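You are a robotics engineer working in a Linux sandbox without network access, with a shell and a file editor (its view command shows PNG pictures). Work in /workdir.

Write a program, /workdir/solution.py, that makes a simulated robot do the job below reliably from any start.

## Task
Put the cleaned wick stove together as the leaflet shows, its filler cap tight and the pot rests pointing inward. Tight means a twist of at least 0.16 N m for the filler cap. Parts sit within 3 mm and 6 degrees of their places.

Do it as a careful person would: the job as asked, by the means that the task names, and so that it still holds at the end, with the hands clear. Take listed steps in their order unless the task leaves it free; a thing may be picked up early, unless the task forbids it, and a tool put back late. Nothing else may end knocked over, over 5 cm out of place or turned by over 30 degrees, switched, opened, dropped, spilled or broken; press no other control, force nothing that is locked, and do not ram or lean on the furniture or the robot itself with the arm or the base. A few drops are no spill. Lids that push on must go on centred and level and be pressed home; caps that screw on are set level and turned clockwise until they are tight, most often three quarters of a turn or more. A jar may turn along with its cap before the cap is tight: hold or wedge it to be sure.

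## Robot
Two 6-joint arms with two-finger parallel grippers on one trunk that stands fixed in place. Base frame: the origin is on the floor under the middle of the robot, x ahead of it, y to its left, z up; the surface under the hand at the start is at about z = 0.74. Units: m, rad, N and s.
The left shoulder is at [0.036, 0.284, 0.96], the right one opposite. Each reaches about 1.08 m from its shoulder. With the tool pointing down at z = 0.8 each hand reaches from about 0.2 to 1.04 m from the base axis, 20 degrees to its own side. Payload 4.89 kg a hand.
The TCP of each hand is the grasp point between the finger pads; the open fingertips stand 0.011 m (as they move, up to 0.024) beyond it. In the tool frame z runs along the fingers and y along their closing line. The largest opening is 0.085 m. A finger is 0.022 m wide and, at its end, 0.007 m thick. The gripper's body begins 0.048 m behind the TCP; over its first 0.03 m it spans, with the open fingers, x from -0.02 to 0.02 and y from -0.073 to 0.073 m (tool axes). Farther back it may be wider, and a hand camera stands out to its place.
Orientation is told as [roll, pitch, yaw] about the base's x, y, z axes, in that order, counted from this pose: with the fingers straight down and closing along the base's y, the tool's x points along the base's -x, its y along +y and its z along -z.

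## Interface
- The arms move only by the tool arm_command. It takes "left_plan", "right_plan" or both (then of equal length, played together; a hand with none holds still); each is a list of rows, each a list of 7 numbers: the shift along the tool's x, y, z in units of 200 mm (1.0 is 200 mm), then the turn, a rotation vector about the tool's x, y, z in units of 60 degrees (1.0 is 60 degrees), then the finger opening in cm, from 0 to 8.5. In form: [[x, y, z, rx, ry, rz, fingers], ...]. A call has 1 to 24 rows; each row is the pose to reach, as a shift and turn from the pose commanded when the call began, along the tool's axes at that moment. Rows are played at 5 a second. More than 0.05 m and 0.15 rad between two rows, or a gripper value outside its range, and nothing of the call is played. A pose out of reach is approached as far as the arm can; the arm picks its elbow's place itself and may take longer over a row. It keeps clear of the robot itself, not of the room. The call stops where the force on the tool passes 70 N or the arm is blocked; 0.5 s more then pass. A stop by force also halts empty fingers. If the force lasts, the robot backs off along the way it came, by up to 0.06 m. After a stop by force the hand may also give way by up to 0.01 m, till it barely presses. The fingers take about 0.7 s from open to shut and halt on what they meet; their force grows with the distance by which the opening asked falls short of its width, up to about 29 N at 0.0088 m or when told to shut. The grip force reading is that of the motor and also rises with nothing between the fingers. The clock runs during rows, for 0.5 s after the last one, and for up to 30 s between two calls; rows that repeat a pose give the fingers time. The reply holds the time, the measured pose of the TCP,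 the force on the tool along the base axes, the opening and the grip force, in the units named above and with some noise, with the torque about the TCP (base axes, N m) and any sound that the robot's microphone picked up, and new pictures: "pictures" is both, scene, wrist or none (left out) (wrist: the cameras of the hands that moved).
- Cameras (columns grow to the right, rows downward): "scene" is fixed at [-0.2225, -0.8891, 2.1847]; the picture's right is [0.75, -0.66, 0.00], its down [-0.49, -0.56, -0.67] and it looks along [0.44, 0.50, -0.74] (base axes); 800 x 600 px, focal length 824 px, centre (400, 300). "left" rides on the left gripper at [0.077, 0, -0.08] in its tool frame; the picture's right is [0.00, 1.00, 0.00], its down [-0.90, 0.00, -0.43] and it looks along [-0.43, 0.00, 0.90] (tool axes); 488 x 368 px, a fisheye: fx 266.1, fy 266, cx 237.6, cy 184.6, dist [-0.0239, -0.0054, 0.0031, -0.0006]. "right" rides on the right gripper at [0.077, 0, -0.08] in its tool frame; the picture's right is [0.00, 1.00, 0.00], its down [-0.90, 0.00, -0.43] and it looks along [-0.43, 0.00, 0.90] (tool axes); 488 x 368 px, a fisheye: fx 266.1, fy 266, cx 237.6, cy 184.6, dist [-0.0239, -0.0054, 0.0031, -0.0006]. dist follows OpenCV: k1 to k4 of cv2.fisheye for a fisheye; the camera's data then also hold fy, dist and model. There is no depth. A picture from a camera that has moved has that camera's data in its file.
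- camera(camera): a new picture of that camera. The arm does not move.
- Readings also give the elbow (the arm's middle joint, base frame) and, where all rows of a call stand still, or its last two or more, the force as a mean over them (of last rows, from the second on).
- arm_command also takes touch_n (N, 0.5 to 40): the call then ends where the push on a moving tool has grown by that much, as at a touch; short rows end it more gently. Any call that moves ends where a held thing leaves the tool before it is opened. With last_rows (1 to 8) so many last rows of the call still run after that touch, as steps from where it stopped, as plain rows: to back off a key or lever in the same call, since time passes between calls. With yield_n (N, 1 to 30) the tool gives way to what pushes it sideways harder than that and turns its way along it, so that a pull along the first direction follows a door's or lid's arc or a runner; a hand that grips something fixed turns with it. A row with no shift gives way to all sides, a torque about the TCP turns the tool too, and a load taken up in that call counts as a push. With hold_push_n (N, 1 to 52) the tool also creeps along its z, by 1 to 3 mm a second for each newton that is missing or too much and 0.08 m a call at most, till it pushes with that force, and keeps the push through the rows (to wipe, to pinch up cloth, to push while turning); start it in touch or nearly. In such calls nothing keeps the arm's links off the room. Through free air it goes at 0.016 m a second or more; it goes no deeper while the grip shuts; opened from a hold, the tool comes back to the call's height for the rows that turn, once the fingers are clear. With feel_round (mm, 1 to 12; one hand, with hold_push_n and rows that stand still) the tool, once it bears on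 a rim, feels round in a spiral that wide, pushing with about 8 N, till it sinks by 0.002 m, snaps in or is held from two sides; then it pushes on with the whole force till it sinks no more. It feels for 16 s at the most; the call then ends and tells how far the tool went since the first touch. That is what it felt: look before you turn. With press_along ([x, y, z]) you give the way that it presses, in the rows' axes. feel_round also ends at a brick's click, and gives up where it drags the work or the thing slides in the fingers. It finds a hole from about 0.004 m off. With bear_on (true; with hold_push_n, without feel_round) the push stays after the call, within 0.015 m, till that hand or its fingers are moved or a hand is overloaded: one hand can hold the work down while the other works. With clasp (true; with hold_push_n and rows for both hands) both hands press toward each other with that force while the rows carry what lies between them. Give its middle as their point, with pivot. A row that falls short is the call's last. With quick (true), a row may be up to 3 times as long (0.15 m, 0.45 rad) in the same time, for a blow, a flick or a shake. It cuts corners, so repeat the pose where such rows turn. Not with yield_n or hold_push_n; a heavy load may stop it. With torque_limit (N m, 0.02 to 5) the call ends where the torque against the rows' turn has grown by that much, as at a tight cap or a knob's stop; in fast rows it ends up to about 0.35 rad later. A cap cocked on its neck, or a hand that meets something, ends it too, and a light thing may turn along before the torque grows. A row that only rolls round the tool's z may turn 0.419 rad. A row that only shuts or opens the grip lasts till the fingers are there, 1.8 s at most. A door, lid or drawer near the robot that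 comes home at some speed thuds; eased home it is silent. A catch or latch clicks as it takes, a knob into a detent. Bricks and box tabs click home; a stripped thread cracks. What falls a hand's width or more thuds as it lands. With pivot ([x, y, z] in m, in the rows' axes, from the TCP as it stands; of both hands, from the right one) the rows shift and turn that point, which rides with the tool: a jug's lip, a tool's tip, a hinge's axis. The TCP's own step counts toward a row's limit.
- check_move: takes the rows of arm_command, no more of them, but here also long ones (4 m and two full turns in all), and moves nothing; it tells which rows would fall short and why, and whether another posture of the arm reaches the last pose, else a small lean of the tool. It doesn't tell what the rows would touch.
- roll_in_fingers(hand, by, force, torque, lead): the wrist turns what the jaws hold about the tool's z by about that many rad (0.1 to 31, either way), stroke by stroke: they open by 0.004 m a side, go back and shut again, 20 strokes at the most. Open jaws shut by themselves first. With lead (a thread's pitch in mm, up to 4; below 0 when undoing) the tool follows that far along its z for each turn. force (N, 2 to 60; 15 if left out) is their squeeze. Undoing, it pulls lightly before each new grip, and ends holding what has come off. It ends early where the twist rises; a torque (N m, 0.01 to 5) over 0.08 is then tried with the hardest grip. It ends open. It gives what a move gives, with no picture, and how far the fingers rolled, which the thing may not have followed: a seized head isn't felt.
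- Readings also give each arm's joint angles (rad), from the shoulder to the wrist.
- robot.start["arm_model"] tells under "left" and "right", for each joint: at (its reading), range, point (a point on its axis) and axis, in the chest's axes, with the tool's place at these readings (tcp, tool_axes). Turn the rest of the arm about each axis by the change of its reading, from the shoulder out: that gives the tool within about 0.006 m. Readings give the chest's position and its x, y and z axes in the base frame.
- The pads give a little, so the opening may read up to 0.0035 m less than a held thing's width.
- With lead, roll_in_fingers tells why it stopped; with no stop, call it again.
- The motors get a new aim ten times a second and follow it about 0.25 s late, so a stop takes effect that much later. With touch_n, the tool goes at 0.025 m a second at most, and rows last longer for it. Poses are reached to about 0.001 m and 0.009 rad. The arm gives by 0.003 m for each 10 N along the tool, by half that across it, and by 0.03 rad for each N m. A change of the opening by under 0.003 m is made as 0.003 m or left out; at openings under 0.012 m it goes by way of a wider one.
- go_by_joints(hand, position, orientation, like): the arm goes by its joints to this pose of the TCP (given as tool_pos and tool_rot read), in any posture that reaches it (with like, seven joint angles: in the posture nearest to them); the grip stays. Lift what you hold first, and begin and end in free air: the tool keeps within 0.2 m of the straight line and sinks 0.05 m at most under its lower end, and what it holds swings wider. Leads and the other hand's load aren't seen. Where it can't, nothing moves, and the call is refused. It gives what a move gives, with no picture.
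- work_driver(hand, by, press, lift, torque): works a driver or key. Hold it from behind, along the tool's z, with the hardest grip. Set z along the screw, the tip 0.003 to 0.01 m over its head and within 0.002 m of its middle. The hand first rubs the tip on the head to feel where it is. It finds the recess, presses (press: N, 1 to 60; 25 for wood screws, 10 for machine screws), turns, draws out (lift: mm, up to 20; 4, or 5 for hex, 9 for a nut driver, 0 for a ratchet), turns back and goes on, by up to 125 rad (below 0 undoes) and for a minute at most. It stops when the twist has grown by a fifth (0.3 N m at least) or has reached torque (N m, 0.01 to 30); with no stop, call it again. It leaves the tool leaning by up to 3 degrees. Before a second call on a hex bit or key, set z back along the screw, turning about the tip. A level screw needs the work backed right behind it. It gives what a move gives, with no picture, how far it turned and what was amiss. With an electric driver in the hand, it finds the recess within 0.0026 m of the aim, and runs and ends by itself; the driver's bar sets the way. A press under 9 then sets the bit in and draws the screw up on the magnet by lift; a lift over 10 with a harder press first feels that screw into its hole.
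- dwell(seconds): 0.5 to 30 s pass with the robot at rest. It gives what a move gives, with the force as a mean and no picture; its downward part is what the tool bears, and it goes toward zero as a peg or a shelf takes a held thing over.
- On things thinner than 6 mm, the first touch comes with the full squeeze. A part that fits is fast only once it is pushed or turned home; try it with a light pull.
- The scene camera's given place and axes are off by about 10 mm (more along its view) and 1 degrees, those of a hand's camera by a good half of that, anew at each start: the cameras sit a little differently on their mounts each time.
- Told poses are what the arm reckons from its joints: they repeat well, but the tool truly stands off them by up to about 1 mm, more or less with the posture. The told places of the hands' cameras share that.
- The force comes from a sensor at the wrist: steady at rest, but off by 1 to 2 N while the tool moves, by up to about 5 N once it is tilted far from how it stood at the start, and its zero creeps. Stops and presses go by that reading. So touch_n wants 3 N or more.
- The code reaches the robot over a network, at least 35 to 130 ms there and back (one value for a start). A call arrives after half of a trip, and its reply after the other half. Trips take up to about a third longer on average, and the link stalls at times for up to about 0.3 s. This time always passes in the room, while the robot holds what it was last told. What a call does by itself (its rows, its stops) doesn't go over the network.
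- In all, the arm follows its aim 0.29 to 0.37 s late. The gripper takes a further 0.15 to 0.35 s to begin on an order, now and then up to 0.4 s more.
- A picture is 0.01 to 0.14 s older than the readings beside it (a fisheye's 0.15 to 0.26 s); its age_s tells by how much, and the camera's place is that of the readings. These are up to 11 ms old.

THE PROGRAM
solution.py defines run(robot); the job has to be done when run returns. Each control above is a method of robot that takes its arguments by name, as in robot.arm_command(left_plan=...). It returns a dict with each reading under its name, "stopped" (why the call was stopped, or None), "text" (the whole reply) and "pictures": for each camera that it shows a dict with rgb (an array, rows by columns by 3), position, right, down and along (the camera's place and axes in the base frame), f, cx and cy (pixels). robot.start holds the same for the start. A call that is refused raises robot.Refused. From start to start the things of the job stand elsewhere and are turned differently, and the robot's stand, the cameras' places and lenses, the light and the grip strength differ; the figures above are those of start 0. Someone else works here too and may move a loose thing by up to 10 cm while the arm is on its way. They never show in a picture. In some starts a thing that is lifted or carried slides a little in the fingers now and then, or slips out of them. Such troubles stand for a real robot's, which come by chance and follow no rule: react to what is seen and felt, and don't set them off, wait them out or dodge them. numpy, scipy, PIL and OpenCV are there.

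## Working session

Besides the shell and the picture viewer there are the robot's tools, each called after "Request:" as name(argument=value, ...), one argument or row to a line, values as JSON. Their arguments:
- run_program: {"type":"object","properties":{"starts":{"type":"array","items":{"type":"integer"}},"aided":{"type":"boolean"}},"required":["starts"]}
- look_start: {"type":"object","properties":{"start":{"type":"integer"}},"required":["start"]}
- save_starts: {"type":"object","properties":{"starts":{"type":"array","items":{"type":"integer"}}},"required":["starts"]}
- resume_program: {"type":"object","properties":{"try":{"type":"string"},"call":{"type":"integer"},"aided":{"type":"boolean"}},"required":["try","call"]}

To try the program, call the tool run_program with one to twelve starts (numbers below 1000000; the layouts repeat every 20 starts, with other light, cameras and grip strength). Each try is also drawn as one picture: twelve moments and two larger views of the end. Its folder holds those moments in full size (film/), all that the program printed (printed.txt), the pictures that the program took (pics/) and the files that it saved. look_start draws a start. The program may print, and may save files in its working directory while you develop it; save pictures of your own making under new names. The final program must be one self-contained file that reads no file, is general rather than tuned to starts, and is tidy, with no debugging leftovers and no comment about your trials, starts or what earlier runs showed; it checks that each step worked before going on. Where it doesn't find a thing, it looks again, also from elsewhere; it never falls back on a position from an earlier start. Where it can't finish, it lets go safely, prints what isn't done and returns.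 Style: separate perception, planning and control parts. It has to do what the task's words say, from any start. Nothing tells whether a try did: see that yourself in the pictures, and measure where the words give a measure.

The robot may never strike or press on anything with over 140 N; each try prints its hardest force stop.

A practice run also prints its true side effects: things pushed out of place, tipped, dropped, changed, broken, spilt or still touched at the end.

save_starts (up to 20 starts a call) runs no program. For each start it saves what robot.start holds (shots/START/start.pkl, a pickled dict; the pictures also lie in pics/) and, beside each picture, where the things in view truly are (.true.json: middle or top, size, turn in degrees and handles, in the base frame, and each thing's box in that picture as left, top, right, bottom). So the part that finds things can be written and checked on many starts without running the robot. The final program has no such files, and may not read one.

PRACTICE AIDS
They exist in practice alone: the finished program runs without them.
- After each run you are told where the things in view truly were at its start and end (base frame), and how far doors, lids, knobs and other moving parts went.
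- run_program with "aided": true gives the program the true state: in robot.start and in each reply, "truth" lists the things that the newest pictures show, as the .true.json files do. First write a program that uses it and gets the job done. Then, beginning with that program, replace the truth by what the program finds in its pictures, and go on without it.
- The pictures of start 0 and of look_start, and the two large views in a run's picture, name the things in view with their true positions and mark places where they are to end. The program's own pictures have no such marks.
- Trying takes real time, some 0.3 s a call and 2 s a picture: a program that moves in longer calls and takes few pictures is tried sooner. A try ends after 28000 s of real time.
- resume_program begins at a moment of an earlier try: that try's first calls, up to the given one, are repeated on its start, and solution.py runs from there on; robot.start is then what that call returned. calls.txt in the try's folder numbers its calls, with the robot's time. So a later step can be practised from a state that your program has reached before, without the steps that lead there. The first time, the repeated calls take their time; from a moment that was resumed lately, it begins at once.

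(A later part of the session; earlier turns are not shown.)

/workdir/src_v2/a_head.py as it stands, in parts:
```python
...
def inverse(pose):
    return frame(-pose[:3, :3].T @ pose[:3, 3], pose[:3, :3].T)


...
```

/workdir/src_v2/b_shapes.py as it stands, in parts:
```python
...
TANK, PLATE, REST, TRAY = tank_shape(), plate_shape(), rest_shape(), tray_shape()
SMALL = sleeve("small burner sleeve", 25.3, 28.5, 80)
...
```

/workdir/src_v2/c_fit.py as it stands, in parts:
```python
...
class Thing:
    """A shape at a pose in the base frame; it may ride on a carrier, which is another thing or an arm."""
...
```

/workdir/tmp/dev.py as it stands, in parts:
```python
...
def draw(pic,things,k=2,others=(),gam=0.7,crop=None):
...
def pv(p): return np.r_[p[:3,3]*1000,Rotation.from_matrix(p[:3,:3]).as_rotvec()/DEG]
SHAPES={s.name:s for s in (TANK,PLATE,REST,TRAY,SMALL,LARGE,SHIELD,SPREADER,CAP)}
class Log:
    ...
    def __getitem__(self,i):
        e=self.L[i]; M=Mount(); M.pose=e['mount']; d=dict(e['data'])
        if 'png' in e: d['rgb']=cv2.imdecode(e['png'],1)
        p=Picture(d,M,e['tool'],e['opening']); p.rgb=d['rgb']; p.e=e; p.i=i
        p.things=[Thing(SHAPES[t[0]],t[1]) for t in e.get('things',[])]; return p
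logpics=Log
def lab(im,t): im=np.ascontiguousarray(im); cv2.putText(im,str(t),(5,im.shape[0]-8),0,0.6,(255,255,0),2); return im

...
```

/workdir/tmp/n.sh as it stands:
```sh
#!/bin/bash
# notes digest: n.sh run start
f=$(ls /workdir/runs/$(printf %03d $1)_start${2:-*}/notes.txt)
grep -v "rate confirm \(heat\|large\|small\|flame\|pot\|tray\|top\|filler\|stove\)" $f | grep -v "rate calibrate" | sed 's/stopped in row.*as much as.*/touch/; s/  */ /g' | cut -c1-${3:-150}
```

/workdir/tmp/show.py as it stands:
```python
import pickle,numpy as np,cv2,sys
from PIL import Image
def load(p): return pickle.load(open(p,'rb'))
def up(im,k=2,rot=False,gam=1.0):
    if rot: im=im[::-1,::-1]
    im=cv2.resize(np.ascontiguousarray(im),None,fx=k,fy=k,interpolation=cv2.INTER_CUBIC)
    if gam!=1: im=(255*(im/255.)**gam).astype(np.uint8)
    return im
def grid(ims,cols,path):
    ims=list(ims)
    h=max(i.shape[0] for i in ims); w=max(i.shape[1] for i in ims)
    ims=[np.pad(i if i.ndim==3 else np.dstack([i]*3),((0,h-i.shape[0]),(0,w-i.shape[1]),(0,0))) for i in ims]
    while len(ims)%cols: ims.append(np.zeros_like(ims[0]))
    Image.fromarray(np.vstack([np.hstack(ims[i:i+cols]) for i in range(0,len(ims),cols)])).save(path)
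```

Request:
run_program(
  starts=[1,2,8,10,11,12,13,14,15,16,17,18],
)

```text
start 1: the program ran to its end; ended at 805 s after 418 calls; force stops 0; side effects: none; picture: runs/019_start1/film.png
truly, at the start (base frame, m): stove tank middle [0.678, 0.176, 0.842], turned -89.0 degrees; small burner sleeve middle [0.583, -0.02, 0.784], turned 180.0 degrees; large burner sleeve middle [0.715, -0.038, 0.784], turned 180.0 degrees; flame spreader middle [0.469, -0.062, 0.753], turned -87.0 degrees; heat shield middle [0.71, -0.182, 0.783], turned 180.0 degrees; top plate middle [0.67, 0.525, 0.752], turned -86.0 degrees; pot rest middle [0.574, 0.389, 0.757], turned -4.0 degrees; pot rest middle [0.656, 0.384, 0.757], turned -4.0 degrees; pot rest middle [0.738, 0.378, 0.757], turned -4.0 degrees; filler cap middle [0.59, -0.204, 0.752], turned -163.0 degrees; orange tray middle [0.665, -0.12, 0.747], turned -90.0 degrees; brown tray middle [0.665, 0.492, 0.747], turned -94.0 degrees
truly, at the end (base frame, m): stove tank middle [0.679, 0.175, 0.842], turned -89.0 degrees; small burner sleeve middle [0.679, 0.174, 0.89], turned -133.0 degrees; large burner sleeve middle [0.678, 0.175, 0.89], turned 169.0 degrees; flame spreader middle [0.679, 0.175, 0.936], turned -55.0 degrees; heat shield middle [0.679, 0.175, 0.889], turned -178.0 degrees; top plate middle [0.688, 0.175, 0.94], turned -89.0 degrees; pot rest middle [0.616, 0.173, 0.948], turned -178.0 degrees; pot rest middle [0.707, 0.229, 0.948], turned 61.0 degrees; pot rest middle [0.71, 0.123, 0.948], turned -58.0 degrees; filler cap middle [0.578, 0.173, 0.82], turned -156.0 degrees
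Setback: the small burner sleeve doesn't go onto its seat.
The stove is put together.

start 2: the program ran to its end; ended at 734 s after 354 calls; force stops 0; side effects: none; picture: runs/019_start2/film.png
truly, at the start (base frame, m): stove tank middle [0.654, 0.086, 0.842], turned -95.0 degrees; small burner sleeve middle [0.583, -0.12, 0.784], turned 180.0 degrees; large burner sleeve middle [0.715, -0.138, 0.784], turned 180.0 degrees; flame spreader middle [0.466, -0.178, 0.753], turned -94.0 degrees; heat shield middle [0.71, -0.282, 0.783], turned 180.0 degrees; top plate middle [0.667, 0.423, 0.752], turned -82.0 degrees; pot rest middle [0.581, 0.282, 0.757], turned 0.0 degrees; pot rest middle [0.663, 0.282, 0.757], turned 0.0 degrees; pot rest middle [0.745, 0.282, 0.757], turned 0.0 degrees; filler cap middle [0.602, -0.331, 0.752], turned -165.0 degrees; orange tray middle [0.665, -0.22, 0.747], turned -90.0 degrees; brown tray middle [0.665, 0.39, 0.747], turned -90.0 degrees
truly, at the end (base frame, m): stove tank middle [0.654, 0.086, 0.842], turned -95.0 degrees; small burner sleeve middle [0.655, 0.086, 0.89], turned -150.0 degrees; large burner sleeve middle [0.654, 0.087, 0.89], turned -140.0 degrees; flame spreader middle [0.655, 0.086, 0.936], turned -58.0 degrees; heat shield middle [0.653, 0.086, 0.889], turned 179.0 degrees; top plate middle [0.665, 0.084, 0.94], turned -95.0 degrees; pot rest middle [0.69, 0.137, 0.948], turned 55.0 degrees; pot rest middle [0.593, 0.091, 0.948], turned 175.0 degrees; pot rest middle [0.68, 0.029, 0.948], turned -65.0 degrees; filler cap middle [0.554, 0.095, 0.82], turned 131.0 degrees
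Setback: the part slipped out of the fingers.
The stove is put together.

start 8: the program ran to its end; ended at 708 s after 347 calls; force stops 0; side effects: none; picture: runs/019_start8/film.png
truly, at the start (base frame, m): stove tank middle [0.606, 0.134, 0.842], turned -85.0 degrees; small burner sleeve middle [0.533, -0.07, 0.784], turned 180.0 degrees; large burner sleeve middle [0.665, -0.088, 0.784], turned 180.0 degrees; flame spreader middle [0.435, -0.095, 0.753], turned -151.0 degrees; heat shield middle [0.659, -0.251, 0.783], turned 98.0 degrees; top plate middle [0.62, 0.475, 0.752], turned -82.0 degrees; pot rest middle [0.533, 0.334, 0.757], turned 0.0 degrees; pot rest middle [0.615, 0.334, 0.757], turned 0.0 degrees; pot rest middle [0.697, 0.333, 0.757], turned 0.0 degrees; filler cap middle [0.525, -0.275, 0.752], turned 180.0 degrees; brown tray middle [0.617, 0.442, 0.747], turned -90.0 degrees; orange tray middle [0.615, -0.17, 0.747], turned -90.0 degrees; stove leaflet middle [0.917, 0.41, 0.873], turned -90.0 degrees
truly, at the end (base frame, m): stove tank middle [0.606, 0.133, 0.842], turned -85.0 degrees; small burner sleeve middle [0.606, 0.135, 0.89], turned -130.0 degrees; large burner sleeve middle [0.606, 0.133, 0.89], turned 156.0 degrees; flame spreader middle [0.607, 0.133, 0.936], turned -131.0 degrees; heat shield middle [0.606, 0.134, 0.889], turned 106.0 degrees; top plate middle [0.616, 0.135, 0.94], turned -85.0 degrees; pot rest middle [0.545, 0.128, 0.948], turned -175.0 degrees; pot rest middle [0.632, 0.189, 0.948], turned 65.0 degrees; pot rest middle [0.642, 0.083, 0.948], turned -54.0 degrees; filler cap middle [0.505, 0.125, 0.82], turned -175.0 degrees
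The stove is put together.

start 10: the program ran to its end; ended at 702 s after 335 calls; force stops 0; side effects: none; picture: runs/019_start10/film.png
truly, at the start (base frame, m): stove tank middle [0.679, 0.043, 0.842], turned -91.0 degrees; small burner sleeve middle [0.604, -0.168, 0.784], turned 176.0 degrees; large burner sleeve middle [0.734, -0.196, 0.784], turned 176.0 degrees; flame spreader middle [0.59, -0.306, 0.757], turned 25.0 degrees; heat shield middle [0.718, -0.339, 0.783], turned 176.0 degrees; top plate middle [0.669, 0.372, 0.752], turned -80.0 degrees; pot rest middle [0.588, 0.228, 0.757], turned 2.0 degrees; pot rest middle [0.67, 0.23, 0.757], turned 2.0 degrees; pot rest middle [0.752, 0.233, 0.757], turned 2.0 degrees; filler cap middle [0.618, -0.381, 0.752], turned -3.0 degrees; orange tray middle [0.678, -0.274, 0.747], turned -94.0 degrees; brown tray middle [0.668, 0.338, 0.747], turned -88.0 degrees; stove leaflet middle [0.95, 0.307, 0.873], turned -84.0 degrees
truly, at the end (base frame, m): stove tank middle [0.678, 0.043, 0.842], turned -91.0 degrees; small burner sleeve middle [0.679, 0.044, 0.89], turned 159.0 degrees; large burner sleeve middle [0.679, 0.045, 0.89], turned -142.0 degrees; flame spreader middle [0.678, 0.044, 0.936], turned 24.0 degrees; heat shield middle [0.678, 0.044, 0.889], turned -170.0 degrees; top plate middle [0.672, 0.035, 0.94], turned 149.0 degrees; pot rest middle [0.617, 0.045, 0.948], turned 179.0 degrees; pot rest middle [0.707, -0.01, 0.948], turned -61.0 degrees; pot rest middle [0.709, 0.096, 0.948], turned 59.0 degrees; filler cap middle [0.577, 0.045, 0.82], turned -59.0 degrees
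The stove is put together.

start 11: the program ran to its end; ended at 801 s after 419 calls; force stops 0; side effects: none; picture: runs/019_start11/film.png
truly, at the start (base frame, m): stove tank middle [0.619, 0.097, 0.842], turned -90.0 degrees; small burner sleeve middle [0.563, -0.115, 0.784], turned -174.0 degrees; large burner sleeve middle [0.696, -0.119, 0.784], turned -174.0 degrees; flame spreader middle [0.443, -0.202, 0.753], turned -168.0 degrees; heat shield middle [0.707, -0.263, 0.783], turned -174.0 degrees; top plate middle [0.622, 0.429, 0.752], turned -81.0 degrees; pot rest middle [0.537, 0.286, 0.757], turned 1.0 degrees; pot rest middle [0.619, 0.288, 0.757], turned 1.0 degrees; pot rest middle [0.701, 0.289, 0.757], turned 1.0 degrees; filler cap middle [0.577, -0.32, 0.752], turned -174.0 degrees; brown tray middle [0.62, 0.396, 0.747], turned -89.0 degrees; stove leaflet middle [0.895, 0.349, 0.873], turned -85.0 degrees; orange tray middle [0.655, -0.206, 0.747], turned -84.0 degrees
truly, at the end (base frame, m): stove tank middle [0.619, 0.098, 0.842], turned -90.0 degrees; small burner sleeve middle [0.619, 0.098, 0.89], turned -146.0 degrees; large burner sleeve middle [0.619, 0.099, 0.89], turned -146.0 degrees; flame spreader middle [0.62, 0.097, 0.936], turned -123.0 degrees; heat shield middle [0.618, 0.098, 0.889], turned -174.0 degrees; top plate middle [0.629, 0.098, 0.94], turned -90.0 degrees; pot rest middle [0.65, 0.151, 0.948], turned 60.0 degrees; pot rest middle [0.557, 0.098, 0.948], turned 180.0 degrees; pot rest middle [0.649, 0.045, 0.948], turned -60.0 degrees; filler cap middle [0.518, 0.098, 0.82], turned 143.0 degrees
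Setback: the heat shield doesn't sit right.
Setback: the part slipped out of the fingers.
Setback: the part slipped out of the fingers.
The stove is put together.

start 12: the program ran to its end; ended at 668 s after 329 calls; force stops 0; side effects: none; picture: runs/019_start12/film.png
truly, at the start (base frame, m): stove tank middle [0.629, -0.02, 0.842], turned -93.0 degrees; small burner sleeve middle [0.533, -0.22, 0.784], turned 180.0 degrees; large burner sleeve middle [0.665, -0.238, 0.784], turned 180.0 degrees; flame spreader middle [0.356, -0.268, 0.753], turned 174.0 degrees; heat shield middle [0.675, -0.385, 0.783], turned -109.0 degrees; top plate middle [0.623, 0.313, 0.752], turned -83.0 degrees; pot rest middle [0.535, 0.173, 0.757], turned -1.0 degrees; pot rest middle [0.617, 0.172, 0.757], turned -1.0 degrees; pot rest middle [0.699, 0.17, 0.757], turned -1.0 degrees; filler cap middle [0.547, -0.397, 0.752], turned -27.0 degrees; brown tray middle [0.62, 0.279, 0.747], turned -91.0 degrees; stove leaflet middle [0.919, 0.326, 0.873], turned -91.0 degrees; orange tray middle [0.615, -0.32, 0.747], turned -90.0 degrees
truly, at the end (base frame, m): stove tank middle [0.629, -0.02, 0.842], turned -94.0 degrees; small burner sleeve middle [0.629, -0.019, 0.89], turned 163.0 degrees; large burner sleeve middle [0.629, -0.019, 0.89], turned -154.0 degrees; flame spreader middle [0.629, -0.02, 0.936], turned 171.0 degrees; heat shield middle [0.629, -0.02, 0.889], turned -99.0 degrees; top plate middle [0.622, -0.028, 0.94], turned 147.0 degrees; pot rest middle [0.567, -0.016, 0.948], turned 177.0 degrees; pot rest middle [0.655, -0.075, 0.948], turned -63.0 degrees; pot rest middle [0.662, 0.031, 0.948], turned 57.0 degrees; filler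 cap middle [0.528, -0.014, 0.82], turned -10.0 degrees
The stove is put together.

start 13: the program ran to its end; ended at 735 s after 349 calls; force stops 0; side effects: none; picture: runs/019_start13/film.png
truly, at the start (base frame, m): stove tank middle [0.654, -0.006, 0.842], turned -93.0 degrees; small burner sleeve middle [0.598, -0.218, 0.784], turned -176.0 degrees; large burner sleeve middle [0.731, -0.227, 0.784], turned -176.0 degrees; flame spreader middle [0.447, -0.284, 0.753], turned 60.0 degrees; heat shield middle [0.736, -0.371, 0.783], turned -176.0 degrees; top plate middle [0.667, 0.323, 0.752], turned -82.0 degrees; pot rest middle [0.581, 0.182, 0.757], turned 0.0 degrees; pot rest middle [0.663, 0.182, 0.757], turned 0.0 degrees; pot rest middle [0.745, 0.182, 0.757], turned 0.0 degrees; filler cap middle [0.623, -0.403, 0.752], turned -61.0 degrees; brown tray middle [0.665, 0.29, 0.747], turned -90.0 degrees; orange tray middle [0.687, -0.312, 0.747], turned -86.0 degrees; stove leaflet middle [0.93, 0.344, 0.873], turned -93.0 degrees
truly, at the end (base frame, m): stove tank middle [0.654, -0.006, 0.842], turned -93.0 degrees; small burner sleeve middle [0.654, -0.005, 0.89], turned -175.0 degrees; large burner sleeve middle [0.654, -0.005, 0.89], turned -133.0 degrees; flame spreader middle [0.655, -0.005, 0.936], turned 57.0 degrees; heat shield middle [0.654, -0.005, 0.889], turned -170.0 degrees; top plate middle [0.649, -0.014, 0.94], turned 147.0 degrees; pot rest middle [0.594, -0.002, 0.948], turned 177.0 degrees; pot rest middle [0.683, -0.06, 0.948], turned -63.0 degrees; pot rest middle [0.688, 0.046, 0.948], turned 57.0 degrees; filler cap middle [0.553, 0.0, 0.82], turned -64.0 degrees
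The stove is put together.

start 14: the program ran to its end; ended at 809 s after 388 calls; force stops 0; side effects: none; picture: runs/019_start14/film.png
truly, at the start (base frame, m): stove tank middle [0.618, 0.132, 0.842], turned -88.0 degrees; small burner sleeve middle [0.537, -0.066, 0.784], turned 178.0 degrees; large burner sleeve middle [0.668, -0.09, 0.784], turned 178.0 degrees; flame spreader middle [0.529, -0.197, 0.757], turned -90.0 degrees; heat shield middle [0.657, -0.233, 0.783], turned 178.0 degrees; top plate middle [0.614, 0.464, 0.752], turned -81.0 degrees; pot rest middle [0.53, 0.321, 0.757], turned 1.0 degrees; pot rest middle [0.612, 0.322, 0.757], turned 1.0 degrees; pot rest middle [0.694, 0.323, 0.757], turned 1.0 degrees; filler cap middle [0.545, -0.296, 0.752], turned -36.0 degrees; brown tray middle [0.613, 0.43, 0.747], turned -89.0 degrees; orange tray middle [0.615, -0.17, 0.747], turned -92.0 degrees; stove leaflet middle [0.897, 0.382, 0.873], turned -87.0 degrees
truly, at the end (base frame, m): stove tank middle [0.618, 0.133, 0.842], turned -88.0 degrees; small burner sleeve middle [0.619, 0.132, 0.89], turned -132.0 degrees; large burner sleeve middle [0.618, 0.134, 0.89], turned -175.0 degrees; flame spreader middle [0.619, 0.132, 0.936], turned -69.0 degrees; heat shield middle [0.618, 0.133, 0.889], turned -177.0 degrees; top plate middle [0.628, 0.133, 0.94], turned -88.0 degrees; pot rest middle [0.647, 0.187, 0.948], turned 61.0 degrees; pot rest middle [0.557, 0.131, 0.948], turned -178.0 degrees; pot rest middle [0.651, 0.081, 0.948], turned -58.0 degrees; filler cap middle [0.517, 0.129, 0.82], turned -67.0 degrees
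Setback: something has been moved.
Setback: the fingers didn't get the pot rest.
The stove is put together.

start 15: the program ran to its end; ended at 759 s after 382 calls; force stops 0; side effects: none; picture: runs/019_start15/film.png
truly, at the start (base frame, m): stove tank middle [0.722, 0.121, 0.842], turned -91.0 degrees; small burner sleeve middle [0.633, -0.07, 0.784], turned 180.0 degrees; large burner sleeve middle [0.765, -0.088, 0.784], turned 180.0 degrees; flame spreader middle [0.548, -0.119, 0.753], turned -175.0 degrees; heat shield middle [0.76, -0.232, 0.783], turned 180.0 degrees; top plate middle [0.717, 0.48, 0.752], turned -85.0 degrees; pot rest middle [0.624, 0.343, 0.757], turned -3.0 degrees; pot rest middle [0.706, 0.339, 0.757], turned -3.0 degrees; pot rest middle [0.788, 0.335, 0.757], turned -3.0 degrees; filler cap middle [0.625, -0.275, 0.752], turned 180.0 degrees; brown tray middle [0.713, 0.447, 0.747], turned -93.0 degrees; orange tray middle [0.715, -0.17, 0.747], turned -90.0 degrees; stove leaflet middle [0.996, 0.325, 0.873], turned -90.0 degrees
truly, at the end (base frame, m): stove tank middle [0.722, 0.121, 0.842], turned -91.0 degrees; small burner sleeve middle [0.723, 0.12, 0.89], turned -136.0 degrees; large burner sleeve middle [0.722, 0.122, 0.89], turned 151.0 degrees; flame spreader middle [0.724, 0.121, 0.936], turned -176.0 degrees; heat shield middle [0.722, 0.121, 0.889], turned -168.0 degrees; top plate middle [0.716, 0.112, 0.94], turned 149.0 degrees; pot rest middle [0.752, 0.067, 0.948], turned -61.0 degrees; pot rest middle [0.754, 0.173, 0.948], turned 59.0 degrees; pot rest middle [0.66, 0.122, 0.948], turned 179.0 degrees; filler cap middle [0.621, 0.123, 0.82], turned -136.0 degrees
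The stove is put together.

start 16: the program ran to its end; ended at 718 s after 363 calls; force stops 0; side effects: none; picture: runs/019_start16/film.png
truly, at the start (base frame, m): stove tank middle [0.626, 0.092, 0.842], turned -89.0 degrees; small burner sleeve middle [0.533, -0.12, 0.784], turned 180.0 degrees; large burner sleeve middle [0.665, -0.138, 0.784], turned 180.0 degrees; flame spreader middle [0.412, -0.128, 0.753], turned 113.0 degrees; heat shield middle [0.66, -0.282, 0.783], turned 180.0 degrees; top plate middle [0.621, 0.431, 0.752], turned -86.0 degrees; pot rest middle [0.525, 0.296, 0.757], turned -4.0 degrees; pot rest middle [0.606, 0.29, 0.757], turned -4.0 degrees; pot rest middle [0.688, 0.284, 0.757], turned -4.0 degrees; filler cap middle [0.559, -0.298, 0.752], turned -69.0 degrees; brown tray middle [0.616, 0.398, 0.747], turned -94.0 degrees; stove leaflet middle [0.9, 0.359, 0.873], turned -85.0 degrees; orange tray middle [0.615, -0.22, 0.747], turned -90.0 degrees
truly, at the end (base frame, m): stove tank middle [0.626, 0.093, 0.842], turned -90.0 degrees; small burner sleeve middle [0.626, 0.093, 0.89], turned -135.0 degrees; large burner sleeve middle [0.626, 0.094, 0.89], turned 135.0 degrees; flame spreader middle [0.627, 0.092, 0.936], turned 158.0 degrees; heat shield middle [0.626, 0.093, 0.889], turned -180.0 degrees; top plate middle [0.637, 0.092, 0.94], turned -89.0 degrees; pot rest middle [0.656, 0.147, 0.948], turned 61.0 degrees; pot rest middle [0.565, 0.092, 0.948], turned -179.0 degrees; pot rest middle [0.658, 0.04, 0.948], turned -59.0 degrees; filler cap middle [0.525, 0.092, 0.82], turned -83.0 degrees
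The stove is put together.

start 17: the program ran to its end; ended at 785 s after 383 calls; force stops 0; side effects: none; picture: runs/019_start17/film.png
truly, at the start (base frame, m): stove tank middle [0.665, 0.032, 0.842], turned -88.0 degrees; small burner sleeve middle [0.587, -0.168, 0.784], turned 180.0 degrees; large burner sleeve middle [0.719, -0.187, 0.784], turned 180.0 degrees; flame spreader middle [0.432, -0.181, 0.753], turned -166.0 degrees; heat shield middle [0.713, -0.331, 0.783], turned 180.0 degrees; top plate middle [0.672, 0.382, 0.752], turned -82.0 degrees; pot rest middle [0.585, 0.241, 0.757], turned 0.0 degrees; pot rest middle [0.667, 0.241, 0.757], turned 0.0 degrees; pot rest middle [0.749, 0.241, 0.757], turned 0.0 degrees; filler cap middle [0.593, -0.346, 0.752], turned -63.0 degrees; orange tray middle [0.668, -0.269, 0.747], turned -90.0 degrees; brown tray middle [0.669, 0.349, 0.747], turned -90.0 degrees
truly, at the end (base frame, m): stove tank middle [0.665, 0.031, 0.842], turned -87.0 degrees; small burner sleeve middle [0.666, 0.032, 0.89], turned -178.0 degrees; large burner sleeve middle [0.666, 0.033, 0.89], turned -132.0 degrees; flame spreader middle [0.666, 0.032, 0.936], turned -119.0 degrees; heat shield middle [0.665, 0.032, 0.889], turned -164.0 degrees; top plate middle [0.659, 0.022, 0.94], turned 153.0 degrees; pot rest middle [0.698, -0.02, 0.948], turned -58.0 degrees; pot rest middle [0.603, 0.028, 0.948], turned -177.0 degrees; pot rest middle [0.692, 0.086, 0.948], turned 63.0 degrees; filler cap middle [0.564, 0.027, 0.82], turned -55.0 degrees
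Setback: the small burner sleeve isn't where it was.
Setback: the pot rest isn't held as it should be.
The stove is put together.

start 18: the program ran to its end; ended at 736 s after 355 calls; force stops 0; side effects: none; picture: runs/019_start18/film.png
truly, at the start (base frame, m): stove tank middle [0.605, 0.085, 0.842], turned -87.0 degrees; small burner sleeve middle [0.533, -0.12, 0.784], turned 180.0 degrees; large burner sleeve middle [0.665, -0.138, 0.784], turned 180.0 degrees; flame spreader middle [0.531, -0.245, 0.757], turned 5.0 degrees; heat shield middle [0.66, -0.282, 0.783], turned 180.0 degrees; top plate middle [0.617, 0.424, 0.752], turned -83.0 degrees; pot rest middle [0.528, 0.284, 0.757], turned -1.0 degrees; pot rest middle [0.61, 0.283, 0.757], turned -1.0 degrees; pot rest middle [0.692, 0.281, 0.757], turned -1.0 degrees; filler cap middle [0.525, -0.325, 0.752], turned 180.0 degrees; orange tray middle [0.615, -0.22, 0.747], turned -90.0 degrees; brown tray middle [0.614, 0.391, 0.747], turned -91.0 degrees; stove leaflet middle [0.891, 0.373, 0.873], turned -93.0 degrees
truly, at the end (base frame, m): stove tank middle [0.604, 0.085, 0.842], turned -87.0 degrees; small burner sleeve middle [0.605, 0.087, 0.89], turned -132.0 degrees; large burner sleeve middle [0.604, 0.087, 0.89], turned 138.0 degrees; flame spreader middle [0.605, 0.085, 0.936], turned 8.0 degrees; heat shield middle [0.604, 0.086, 0.889], turned -177.0 degrees; top plate middle [0.614, 0.086, 0.94], turned -88.0 degrees; pot rest middle [0.633, 0.141, 0.948], turned 62.0 degrees; pot rest middle [0.543, 0.084, 0.948], turned -178.0 degrees; pot rest middle [0.637, 0.034, 0.948], turned -58.0 degrees; filler cap middle [0.503, 0.081, 0.82], turned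 -177.0 degrees
Setback: the tank isn't where it was.
The stove is put together.
```

```bash
cd /workdir; ls runs/019_start1; for s in 1 2 8 10 11 12 13 14 15 16 17 18; do echo "== $s"; grep -E "twist" runs/019_start$s/notes.txt | awk '{printf "%s@%s(%s) ", $6,$7,$8} END {print ""}'; done; cat runs/019_start1/printed.txt; tail -5 runs/019_start1/calls.txt
```

```text
calls.txt
film
film.png
log.pkl
notes.txt
pics
printed.txt
solution.py
== 1
0.16@-15.30(0.01) 0.21@-17.48(0.01) 0.22@-19.88(0.01) 0.21@-22.29(0.01) 0.30@-24.52(0.01) 0.29@-26.70(0.01) 
== 2
0.17@-23.61(0.00) 0.17@-26.13(0.00) 0.22@-28.42(0.00) 0.25@-30.71(0.00) 0.25@-32.89(0.00) 0.27@-35.01(0.00) 0.29@-37.07(0.00) 0.29@-39.59(0.00) 
== 8
0.11@-10.77(-0.01) 0.16@-13.12(-0.01) 0.17@-15.47(-0.01) 0.23@-17.48(-0.01) 0.16@-19.71(-0.01) 0.17@-22.00(-0.01) 0.20@-24.69(-0.01) 0.16@-26.99(-0.01) 0.22@-29.22(-0.01) 0.25@-31.28(-0.01) 0.20@37.99(-0.00) 0.16@35.41(-0.00) 0.10@32.89(-0.00) 0.10@30.88(-0.00) 0.20@28.59(-0.00) 0.25@26.53(-0.00) 0.24@24.41(-0.00) 0.26@21.77(-0.00) 0.26@19.82(-0.00) 0.40@17.53(-0.00) 
== 10
0.17@-13.18(-0.02) 0.19@-15.58(-0.02) 0.15@-17.99(-0.02) 0.22@-20.05(-0.02) 0.20@-22.12(-0.02) 0.29@-24.58(-0.02) 0.32@-26.70(-0.02) 
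== 11
0.21@-17.70(0.00) 0.22@-19.60(0.00) 0.24@-21.89(0.00) 0.26@-24.12(0.00) 0.29@-26.70(0.00) 0.29@-28.82(0.00) 
== 12
0.21@-25.73(0.02) 0.21@-27.90(0.02) 0.25@-29.91(0.02) 0.26@-32.43(0.02) 0.30@-34.38(0.02) 
== 13
0.13@-19.08(0.01) 0.18@-21.43(0.01) 0.17@-23.72(0.01) 0.19@-26.01(0.01) 0.20@-28.19(0.01) 0.17@-30.37(0.01) 0.16@-32.89(0.01) 0.11@-35.41(0.01) 0.19@-37.30(0.01) 0.21@-39.42(0.01) 0.13@29.39(0.00) 0.10@26.99(0.00) 0.22@25.04(0.00) 0.21@22.80(0.00) 0.26@20.23(0.00) 0.24@17.82(0.00) 0.26@15.76(0.00) 0.27@13.69(0.00) 0.36@11.40(0.00) 
== 14
0.13@22.98(0.00) 0.20@20.86(0.00) 0.17@18.62(0.00) 0.20@16.21(0.00) 0.20@14.04(0.00) 0.30@11.80(0.00) 0.26@9.74(0.00) 0.29@7.45(0.00) 0.54@5.50(0.00) 
== 15
0.23@-25.61(0.01) 0.25@-28.13(0.01) 0.24@-30.19(0.01) 0.29@-32.72(0.01) 0.26@-34.66(0.01) 0.32@-37.07(0.01) 
== 16
0.16@-14.38(-0.00) 0.18@-16.79(-0.00) 0.18@-18.91(-0.00) 0.19@-21.08(-0.00) 0.25@-23.32(-0.00) 0.21@-25.61(-0.00) 0.21@-27.90(-0.00) 0.20@-30.08(-0.00) 0.24@-32.72(-0.00) 0.25@-35.01(-0.00) 0.26@33.69(-0.00) 0.28@31.17(-0.00) 0.25@29.11(-0.00) 0.16@26.59(-0.00) 0.02@24.01(-0.00) 0.19@22.12(-0.00) 0.39@20.00(-0.00) 
== 17
0.17@-16.33(-0.00) 0.18@-18.39(-0.00) 0.18@-20.68(-0.00) 0.25@-22.69(-0.00) 0.27@-25.10(-0.00) 0.29@-27.62(-0.00) 
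== 18
0.12@-18.28(-0.02) 0.11@-20.40(-0.02) 0.16@-22.75(-0.02) 0.16@-24.92(-0.02) 0.17@-27.27(-0.02) 0.22@-29.68(-0.02) 0.23@-31.91(-0.02) 0.21@-33.98(-0.02) 0.13@34.61(-0.02) 0.10@32.09(-0.02) 0.06@29.79(-0.02) 0.05@27.62(-0.02) 0.25@25.50(-0.02) 0.24@23.55(-0.02) 0.27@20.91(-0.02) 0.28@18.91(-0.02) 0.28@16.50(-0.02) 
Setback: the small burner sleeve doesn't go onto its seat.
The stove is put together.
414 796.1 s camera
415 798.2 s arm_command
416 800.7 s arm_command
417 800.8 s camera
418 804.6 s arm_command
```

```bash
cd /workdir; tmp/n.sh 19 1 | awk '/plan small/{f=1} f{print} /plan large/{exit}' | head -90
```

```text
 306.7 r566/28 c136 p27 plan small burner sleeve left [583.1 -20. 811.6 -0.1 -0. -30. ] 0.02 False
 317.4 r579/28 c139 p28 rate follow_tank stove tank [679.6 174.9 740.7 0. -0. 1.2] 0.67
 333.1 r605/29 c147 p30 rate follow_held small burner sleeve [583.8 -20.1 765.2 -0.2 0. 0. ] 0.56
 333.1 r605/29 c147 p30 rate follow_held small burner sleeve [583.4 -20.1 762.5 -0.3 -0. -0. ] 0.36
 333.1 r605/29 c147 p30 rate follow_held small burner sleeve [582.4 -19.7 757.1 -0.2 0.7 0. ] 0.31
 336.9 r613/29 c149 p31 rate follow_held small burner sleeve [680.2 174.9 979.4 -0. 0.4 31.1] 0.60
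 336.9 r613/29 c149 p31 rate follow_tank stove tank [679.1 175.4 740.8 0. -0. 1.2] 0.62
 343.9 r626/29 c152 p32 rate follow_held small burner sleeve [678.3 174.9 875.3 -0.4 -1.1 31.1] 0.56
 343.9 r626/29 c152 p32 rate follow_tank stove tank [679.2 175.6 740.8 -0. 0. 1.2] 0.66
 348.6 r634/29 c155 p32 stop left [681.5 175.4 918.2 0.2 1.2 1. ] w 56.50 F [0. 0.4 1.3] Tz 0.02 touch
 348.6 r636/29 c156 p33 rate follow_held small burner sleeve [679. 175.5 855.3 0.3 -0. 31.1] 0.61
 348.6 r636/29 c156 p33 rate follow_tank stove tank [679. 175.5 740.8 -0. 0. 1.2] 0.67
 348.6 r636/29 c156 p33 gap 4.80
 350.3 r640/29 c158 p34 rate follow_held small burner sleeve [678.4 175.7 866. 0.2 -0.1 31.1] 0.61
 350.3 r640/29 c158 p34 rate follow_tank stove tank [679. 175.7 740.9 -0. 0. 1.2] 0.67
 354.9 r648/29 c161 p34 stop left [681.7 175.3 918.2 0.2 1.2 1. ] w 56.50 F [-0.5 -0.1 0.7] Tz 0.00 touch
 354.9 r651/29 c162 p35 rate follow_held small burner sleeve [679.4 175.5 855.3 0.2 -0. 31.1] 0.62
 354.9 r651/29 c162 p35 rate follow_tank stove tank [679.3 175.6 740.8 -0. 0. 1.2] 0.68
 354.9 r651/29 c162 p35 gap 4.85
 356.3 r655/29 c164 p36 rate follow_held small burner sleeve [679.1 175.5 865.9 0.2 -0.1 31.1] 0.61
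 356.3 r655/29 c164 p36 rate follow_tank stove tank [679.2 175.6 740.9 -0. 0. 1.2] 0.68
 363.4 r666/29 c169 p36 stop left [682.6 175.4 918.3 0.1 1.3 1. ] w 56.50 F [-0.4 -0.6 0.6] Tz 0.00 touch
 363.4 r668/29 c170 p37 rate follow_held small burner sleeve [679.6 175.5 855.7 0.2 0.9 31. ] 0.61
 363.4 r668/30 c170 p37 rate follow_tank stove tank [679.4 175.6 740.7 -0. 0. 1.2] 0.69
 363.4 r668/30 c170 p37 gap 5.28
 364.9 r672/30 c172 p38 rate follow_held small burner sleeve [679.3 175.5 866.2 0.2 0.9 31. ] 0.57
 364.9 r672/30 c172 p38 rate follow_tank stove tank [679.1 175.6 740.7 -0. 0. 1.2] 0.68
 372.3 r681/30 c177 p38 stop left [680. 176. 918.2 0.4 0.1 1. ] w 56.50 F [0.7 0.3 0.6] Tz 0.03 touch
 372.3 r683/30 c178 p39 rate follow_held small burner sleeve [678.3 176.1 855.5 0.2 -0.3 31.1] 0.63
 372.3 r683/30 c178 p39 rate follow_tank stove tank [679.5 175.6 741. -0. 0. 1.2] 0.68
 372.3 r683/30 c178 p39 gap 4.80
 373.8 r687/30 c180 p40 rate follow_held small burner sleeve [677.7 176.3 865.8 0.3 -0.2 31.1] 0.61
 373.8 r687/30 c180 p40 rate follow_tank stove tank [679.1 175.7 740.9 -0. 0. 1.2] 0.68
 381.0 r697/30 c185 p40 stop left [681. 176.4 918.1 -0.1 0.3 1. ] w 56.50 F [-0.1 0.3 1.1] Tz 0.02 touch
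 381.0 r699/30 c186 p41 rate follow_held small burner sleeve [679.1 176.3 855.1 -0.1 -0. 31.1] 0.60
 381.0 r699/30 c186 p41 rate follow_tank stove tank [679.2 175.5 740.7 -0. 0. 1.2] 0.68
 381.0 r699/30 c186 p41 gap 4.71
 382.5 r703/30 c188 p42 rate follow_held small burner sleeve [679.4 176.7 865.8 -0.2 0. 31.1] 0.56
 382.5 r703/30 c188 p42 rate follow_held small burner sleeve [679.1 177.1 862.8 0.4 -0.4 31.1] 0.41
 382.5 r703/30 c188 p42 rate follow_held small burner sleeve [679.5 177. 861.5 0.3 -1.8 31.1] 0.40
 382.5 r703/30 c188 p42 rate follow_tank stove tank [679.3 175.5 740.6 -0. 0. 1.2] 0.69
 389.9 r711/30 c193 p42 stop left [680.3 174.5 918.1 -0.1 0.2 1. ] w 56.50 F [ 1. -0.5 1.2] Tz 0.02 touch
 389.9 r713/30 c194 p43 rate follow_held small burner sleeve [678.2 174.3 855. -0.3 -0. 31. ] 0.61
 389.9 r713/30 c194 p43 rate follow_tank stove tank [679.3 175.5 740.6 -0. 0. 1.2] 0.68
 389.9 r713/30 c194 p43 gap 4.66
 391.4 r715/30 c196 p44 rate follow_held small burner sleeve [677.8 174.6 865.6 -0.1 0.4 31.1] 0.62
 391.4 r716/30 c196 p44 rate follow_tank stove tank [679.3 175.7 740.7 -0. 0. 1.2] 0.65
 398.8 r723/31 c201 p44 stop left [680.5 176. 918.1 0.4 0. 0.9] w 56.50 F [0.9 0.4 0.5] Tz 0.01 touch
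 398.8 r724/31 c202 p45 rate follow_held small burner sleeve [678.7 176.5 855.3 0.2 -0.4 31. ] 0.61
 398.8 r724/31 c202 p45 rate follow_tank stove tank [679.3 175.7 740.9 -0. 0. 1.2] 0.68
 398.8 r724/31 c202 p45 gap 4.70
 400.2 r727/31 c204 p46 rate follow_held small burner sleeve [678.4 176.5 865.7 0.2 -0.4 31. ] 0.62
 400.2 r727/31 c204 p46 rate follow_tank stove tank [679.1 175.7 740.9 -0. 0. 1.2] 0.69
 407.6 r735/31 c209 p46 stop left [681.5 174.6 918.3 0.2 0.7 0.9] w 56.50 F [0.9 0.6 1.4] Tz 0.02 touch
 407.6 r736/31 c210 p47 rate follow_held small burner sleeve [679.1 174.8 855.6 0.1 0.3 31. ] 0.62
 407.6 r736/31 c210 p47 rate follow_tank stove tank [679.2 175.6 740.9 -0. 0. 1.2] 0.68
 407.6 r736/31 c210 p47 gap 5.00
 409.0 r739/31 c212 p48 rate follow_held small burner sleeve [679.1 174. 865.7 0. 0.4 31. ] 0.63
 409.0 r739/31 c212 p48 rate follow_tank stove tank [679.3 175.7 740.8 -0. 0. 1.2] 0.67
 409.0 r739/31 c212 p48 SETBACK the small burner sleeve doesn't go onto its seat
 425.2 r754/31 c216 p48 stop left [485.2 175.3 807.7 -0. 0.5 0.4] w 56.50 F [ 0.8 -0.7 0.9] Tz 0.01 touch
 443.1 r770/31 c225 p51 rate follow_tank stove tank [678.4 175. 740.3 -0. 0. 1.4] 0.71
 443.1 r772/33 c225 p51 plan small burner sleeve left [484.1 175.4 811. -0.2 0.2 -14.5] 0.00 False
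 453.6 r781/33 c228 p52 rate follow_tank stove tank [679. 174.4 740.9 -0. 0. 1.2] 0.66
 469.3 r802/33 c236 p54 rate follow_held small burner sleeve [483.8 176.1 761. 0. 0.2 30.5] 0.57
 472.9 r810/33 c238 p55 rate follow_held small burner sleeve [680. 173.3 979.6 -0.2 -0.1 46.2] 0.61
 472.9 r810/33 c238 p55 rate follow_tank stove tank [679.1 175.6 740.7 -0. 0. 1.1] 0.62
 479.8 r825/33 c241 p56 rate follow_held small burner sleeve [677.5 175.4 871.9 0.2 0.5 45.7] 0.51
 479.8 r825/33 c241 p56 rate follow_held small burner sleeve [678.3 175.3 872.2 -0.5 -1.3 45.7] 0.44
 479.8 r825/34 c241 p56 rate follow_held small burner sleeve [677.4 175.6 867.3 0. -1.1 45.7] 0.32
 479.8 r825/34 c241 p56 rate follow_tank stove tank [678.9 175.4 740.6 -0. 0. 1.2] 0.67
 487.5 r837/34 c246 p56 stop left [679. 175.5 920. -0.3 0.2 0.9] w 56.90 F [0. 0. 1.3] Tz 0.01 touch
 487.5 r839/34 c247 p57 rate follow_held small burner sleeve [679.2 175.7 854.6 -0.4 -1.1 46.1] 0.60
 487.5 r839/34 c247 p57 rate follow_tank stove tank [679.1 175.6 740.8 -0. 0. 1.2] 0.71
 487.5 r839/34 c247 p57 gap 4.17
 491.9 r845/34 c250 p58 rate follow_tank stove tank [679.2 175.5 740.6 -0. 0. 1.2] 0.60
 491.9 r846/34 c250 p58 rate check_seated small burner sleeve [679.6 175.9 850.8 0.1 -0.3 46.1] 0.56
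 491.9 r846/34 c250 p58 seated small burner sleeve [ 0.6 -0.1 0.5 -0. -0.3 -0.1] 0.56
 491.9 r846/34 c250 p58 rate check_seated small burner sleeve [679.6 175.9 850.8 0.1 -0.3 46.1] 0.56
 491.9 r846/34 c250 p58 plan large burner sleeve left [703.5 4.6 830.7 -0.3 0.4 15. ] 0.30 False
```

```bash
cd /workdir; python3 - <<'E'
exec(open('tmp/dev.py').read())
L=Log(19,1); ims=[]
for i in (30,33):
    p=L[i]; ims+= [lab(up(p.rgb,2,True,0.75),i), lab(draw(p,[t for t in p.things if t.shape in (SMALL,TANK)],2),i)]
grid(ims,2,'tmp/a.png')
E
for s in 1 2 8 10 11 12 13 14 15 16 17 18; do echo -n "$s: "; grep -E " gap " runs/019_start$s/notes.txt | awk '{printf "%s ", $6} END {print ""}'; done
```

```text
1: -0.56 4.80 4.85 5.28 4.80 4.71 4.66 4.70 5.00 4.17 0.46 0.80 1.20 0.43 1.09 0.16 1.23 
2: -1.89 0.48 0.52 -0.51 0.40 -0.19 0.45 0.53 0.40 
8: -1.34 0.88 0.70 0.29 0.54 1.57 0.23 0.47 0.09 
10: -1.90 3.54 0.76 0.91 0.39 0.25 0.20 0.21 0.22 
11: -2.06 4.68 5.15 5.43 4.30 5.21 3.85 0.91 -0.74 0.71 0.27 0.33 0.54 0.26 
12: -1.90 3.41 0.44 -0.18 0.84 0.21 -0.43 0.30 0.42 
13: -1.80 3.20 0.58 -0.05 0.57 1.51 0.12 0.08 0.00 
14: 5.88 6.23 -0.25 0.86 0.63 -0.18 0.96 1.71 0.44 0.36 1.47 
15: -0.90 4.45 4.68 4.41 4.57 4.40 4.40 4.34 4.20 0.62 -0.13 1.05 -0.02 0.63 -0.28 0.35 
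16: -1.56 3.85 0.64 0.64 0.56 -0.12 -0.13 0.40 11.96 -0.57 
17: -1.19 0.26 0.52 -0.03 0.17 1.72 -0.03 0.02 0.18 
18: -1.29 2.70 0.39 0.81 0.25 1.86 0.54 0.10 -0.17 
```

View /workdir/tmp/a.png

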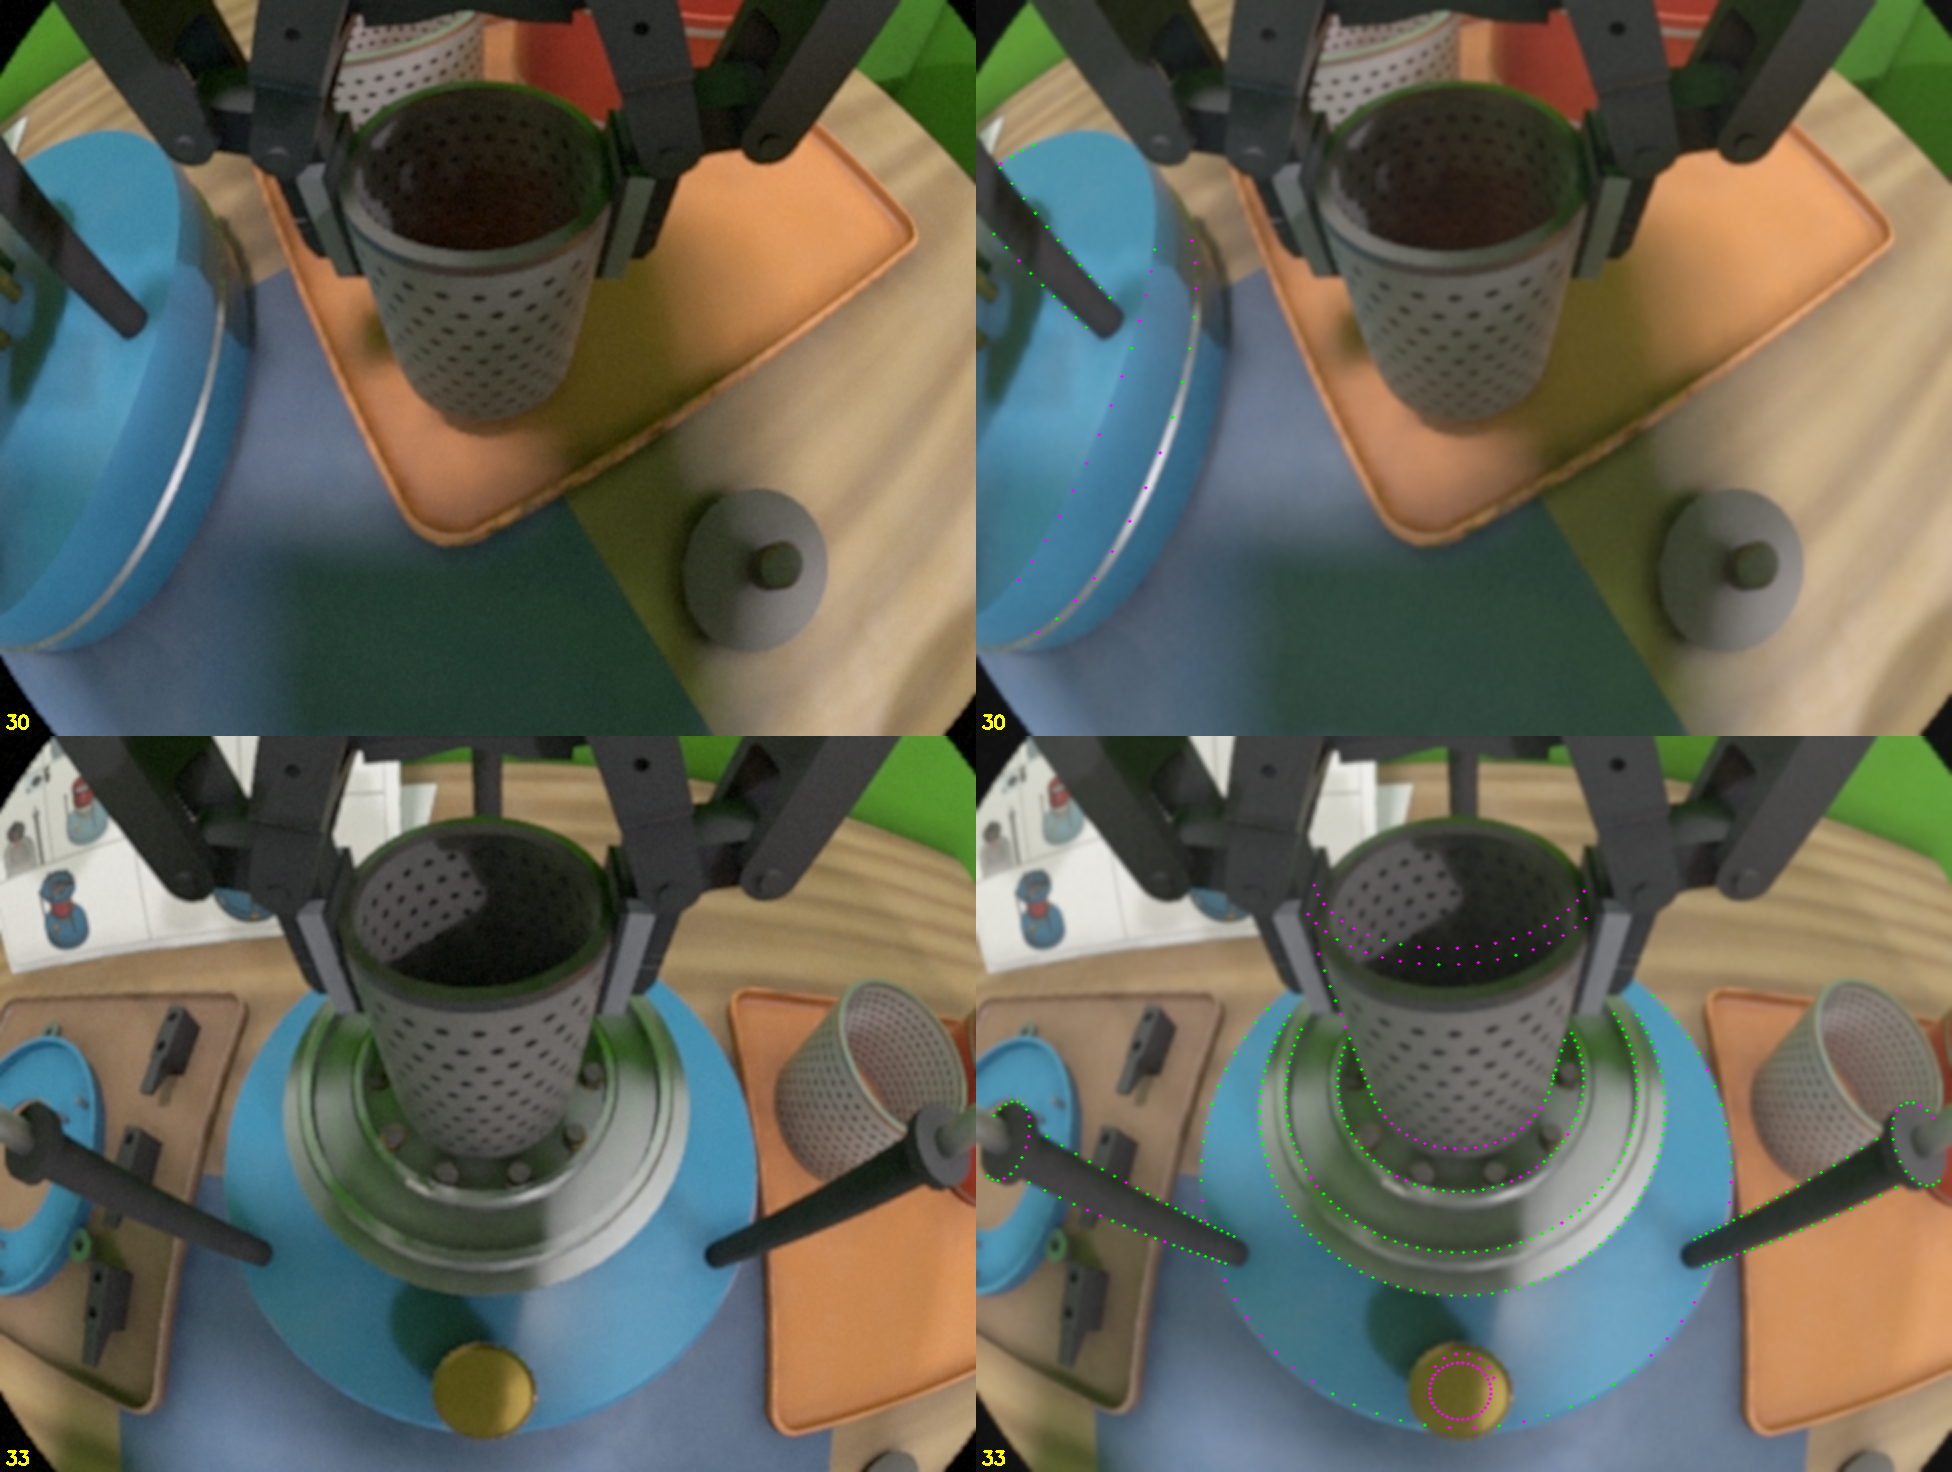

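```bash
cd /workdir; python3 - <<'E'
p='tmp/dev.py'; s=open(p).read()
s=s.replace("""p.things=[Thing(SHAPES[t[0]],t[1]) for t in e.get('things',[])]; return p""",
"""p.things=[Thing(SHAPES[t[0]],e['tool']@inverse(self.L[i+1]['tool'])@t[1] if t[2]=='arm' and i+1<len(self.L) else t[1]) for t in e.get('things',[])]
        p.held=next((th for th,t in zip(p.things,e.get('things',[])) if t[2]=='arm'),None); return p""")
open(p,'w').write(s)
E
python3 - <<'E'
exec(open('tmp/dev.py').read())
ims=[]
for s,i in ((1,33),(2,None),(15,None),(17,None)):
    L=Log(19,s)
    if i is None: i=[k for k in range(len(L)) if L[k].held is not None and L[k].held.shape is SMALL][3]
    p=L[i]; print(s,i,pv(inverse(p.tool)@p.held.pose))
    a=up(p.rgb,4,True,0.7); b=draw(p,[p.held],4)
    ims+=[lab(a[100:950,650:1350],s),lab(b[100:950,650:1350],s)]
grid(ims,4,'tmp/a.png')
E
```

```text
1 33 [  1.19  -0.06  62.93  46.42 172.76   0.41]
2 37 [  0.26   0.37  67.29  46.21 173.69   0.21]
15 32 [  0.05  -0.03  63.55  68.35 165.11   1.02]
17 37 [  -0.31    0.17   67.71    0.45 -179.77    0.02]
```

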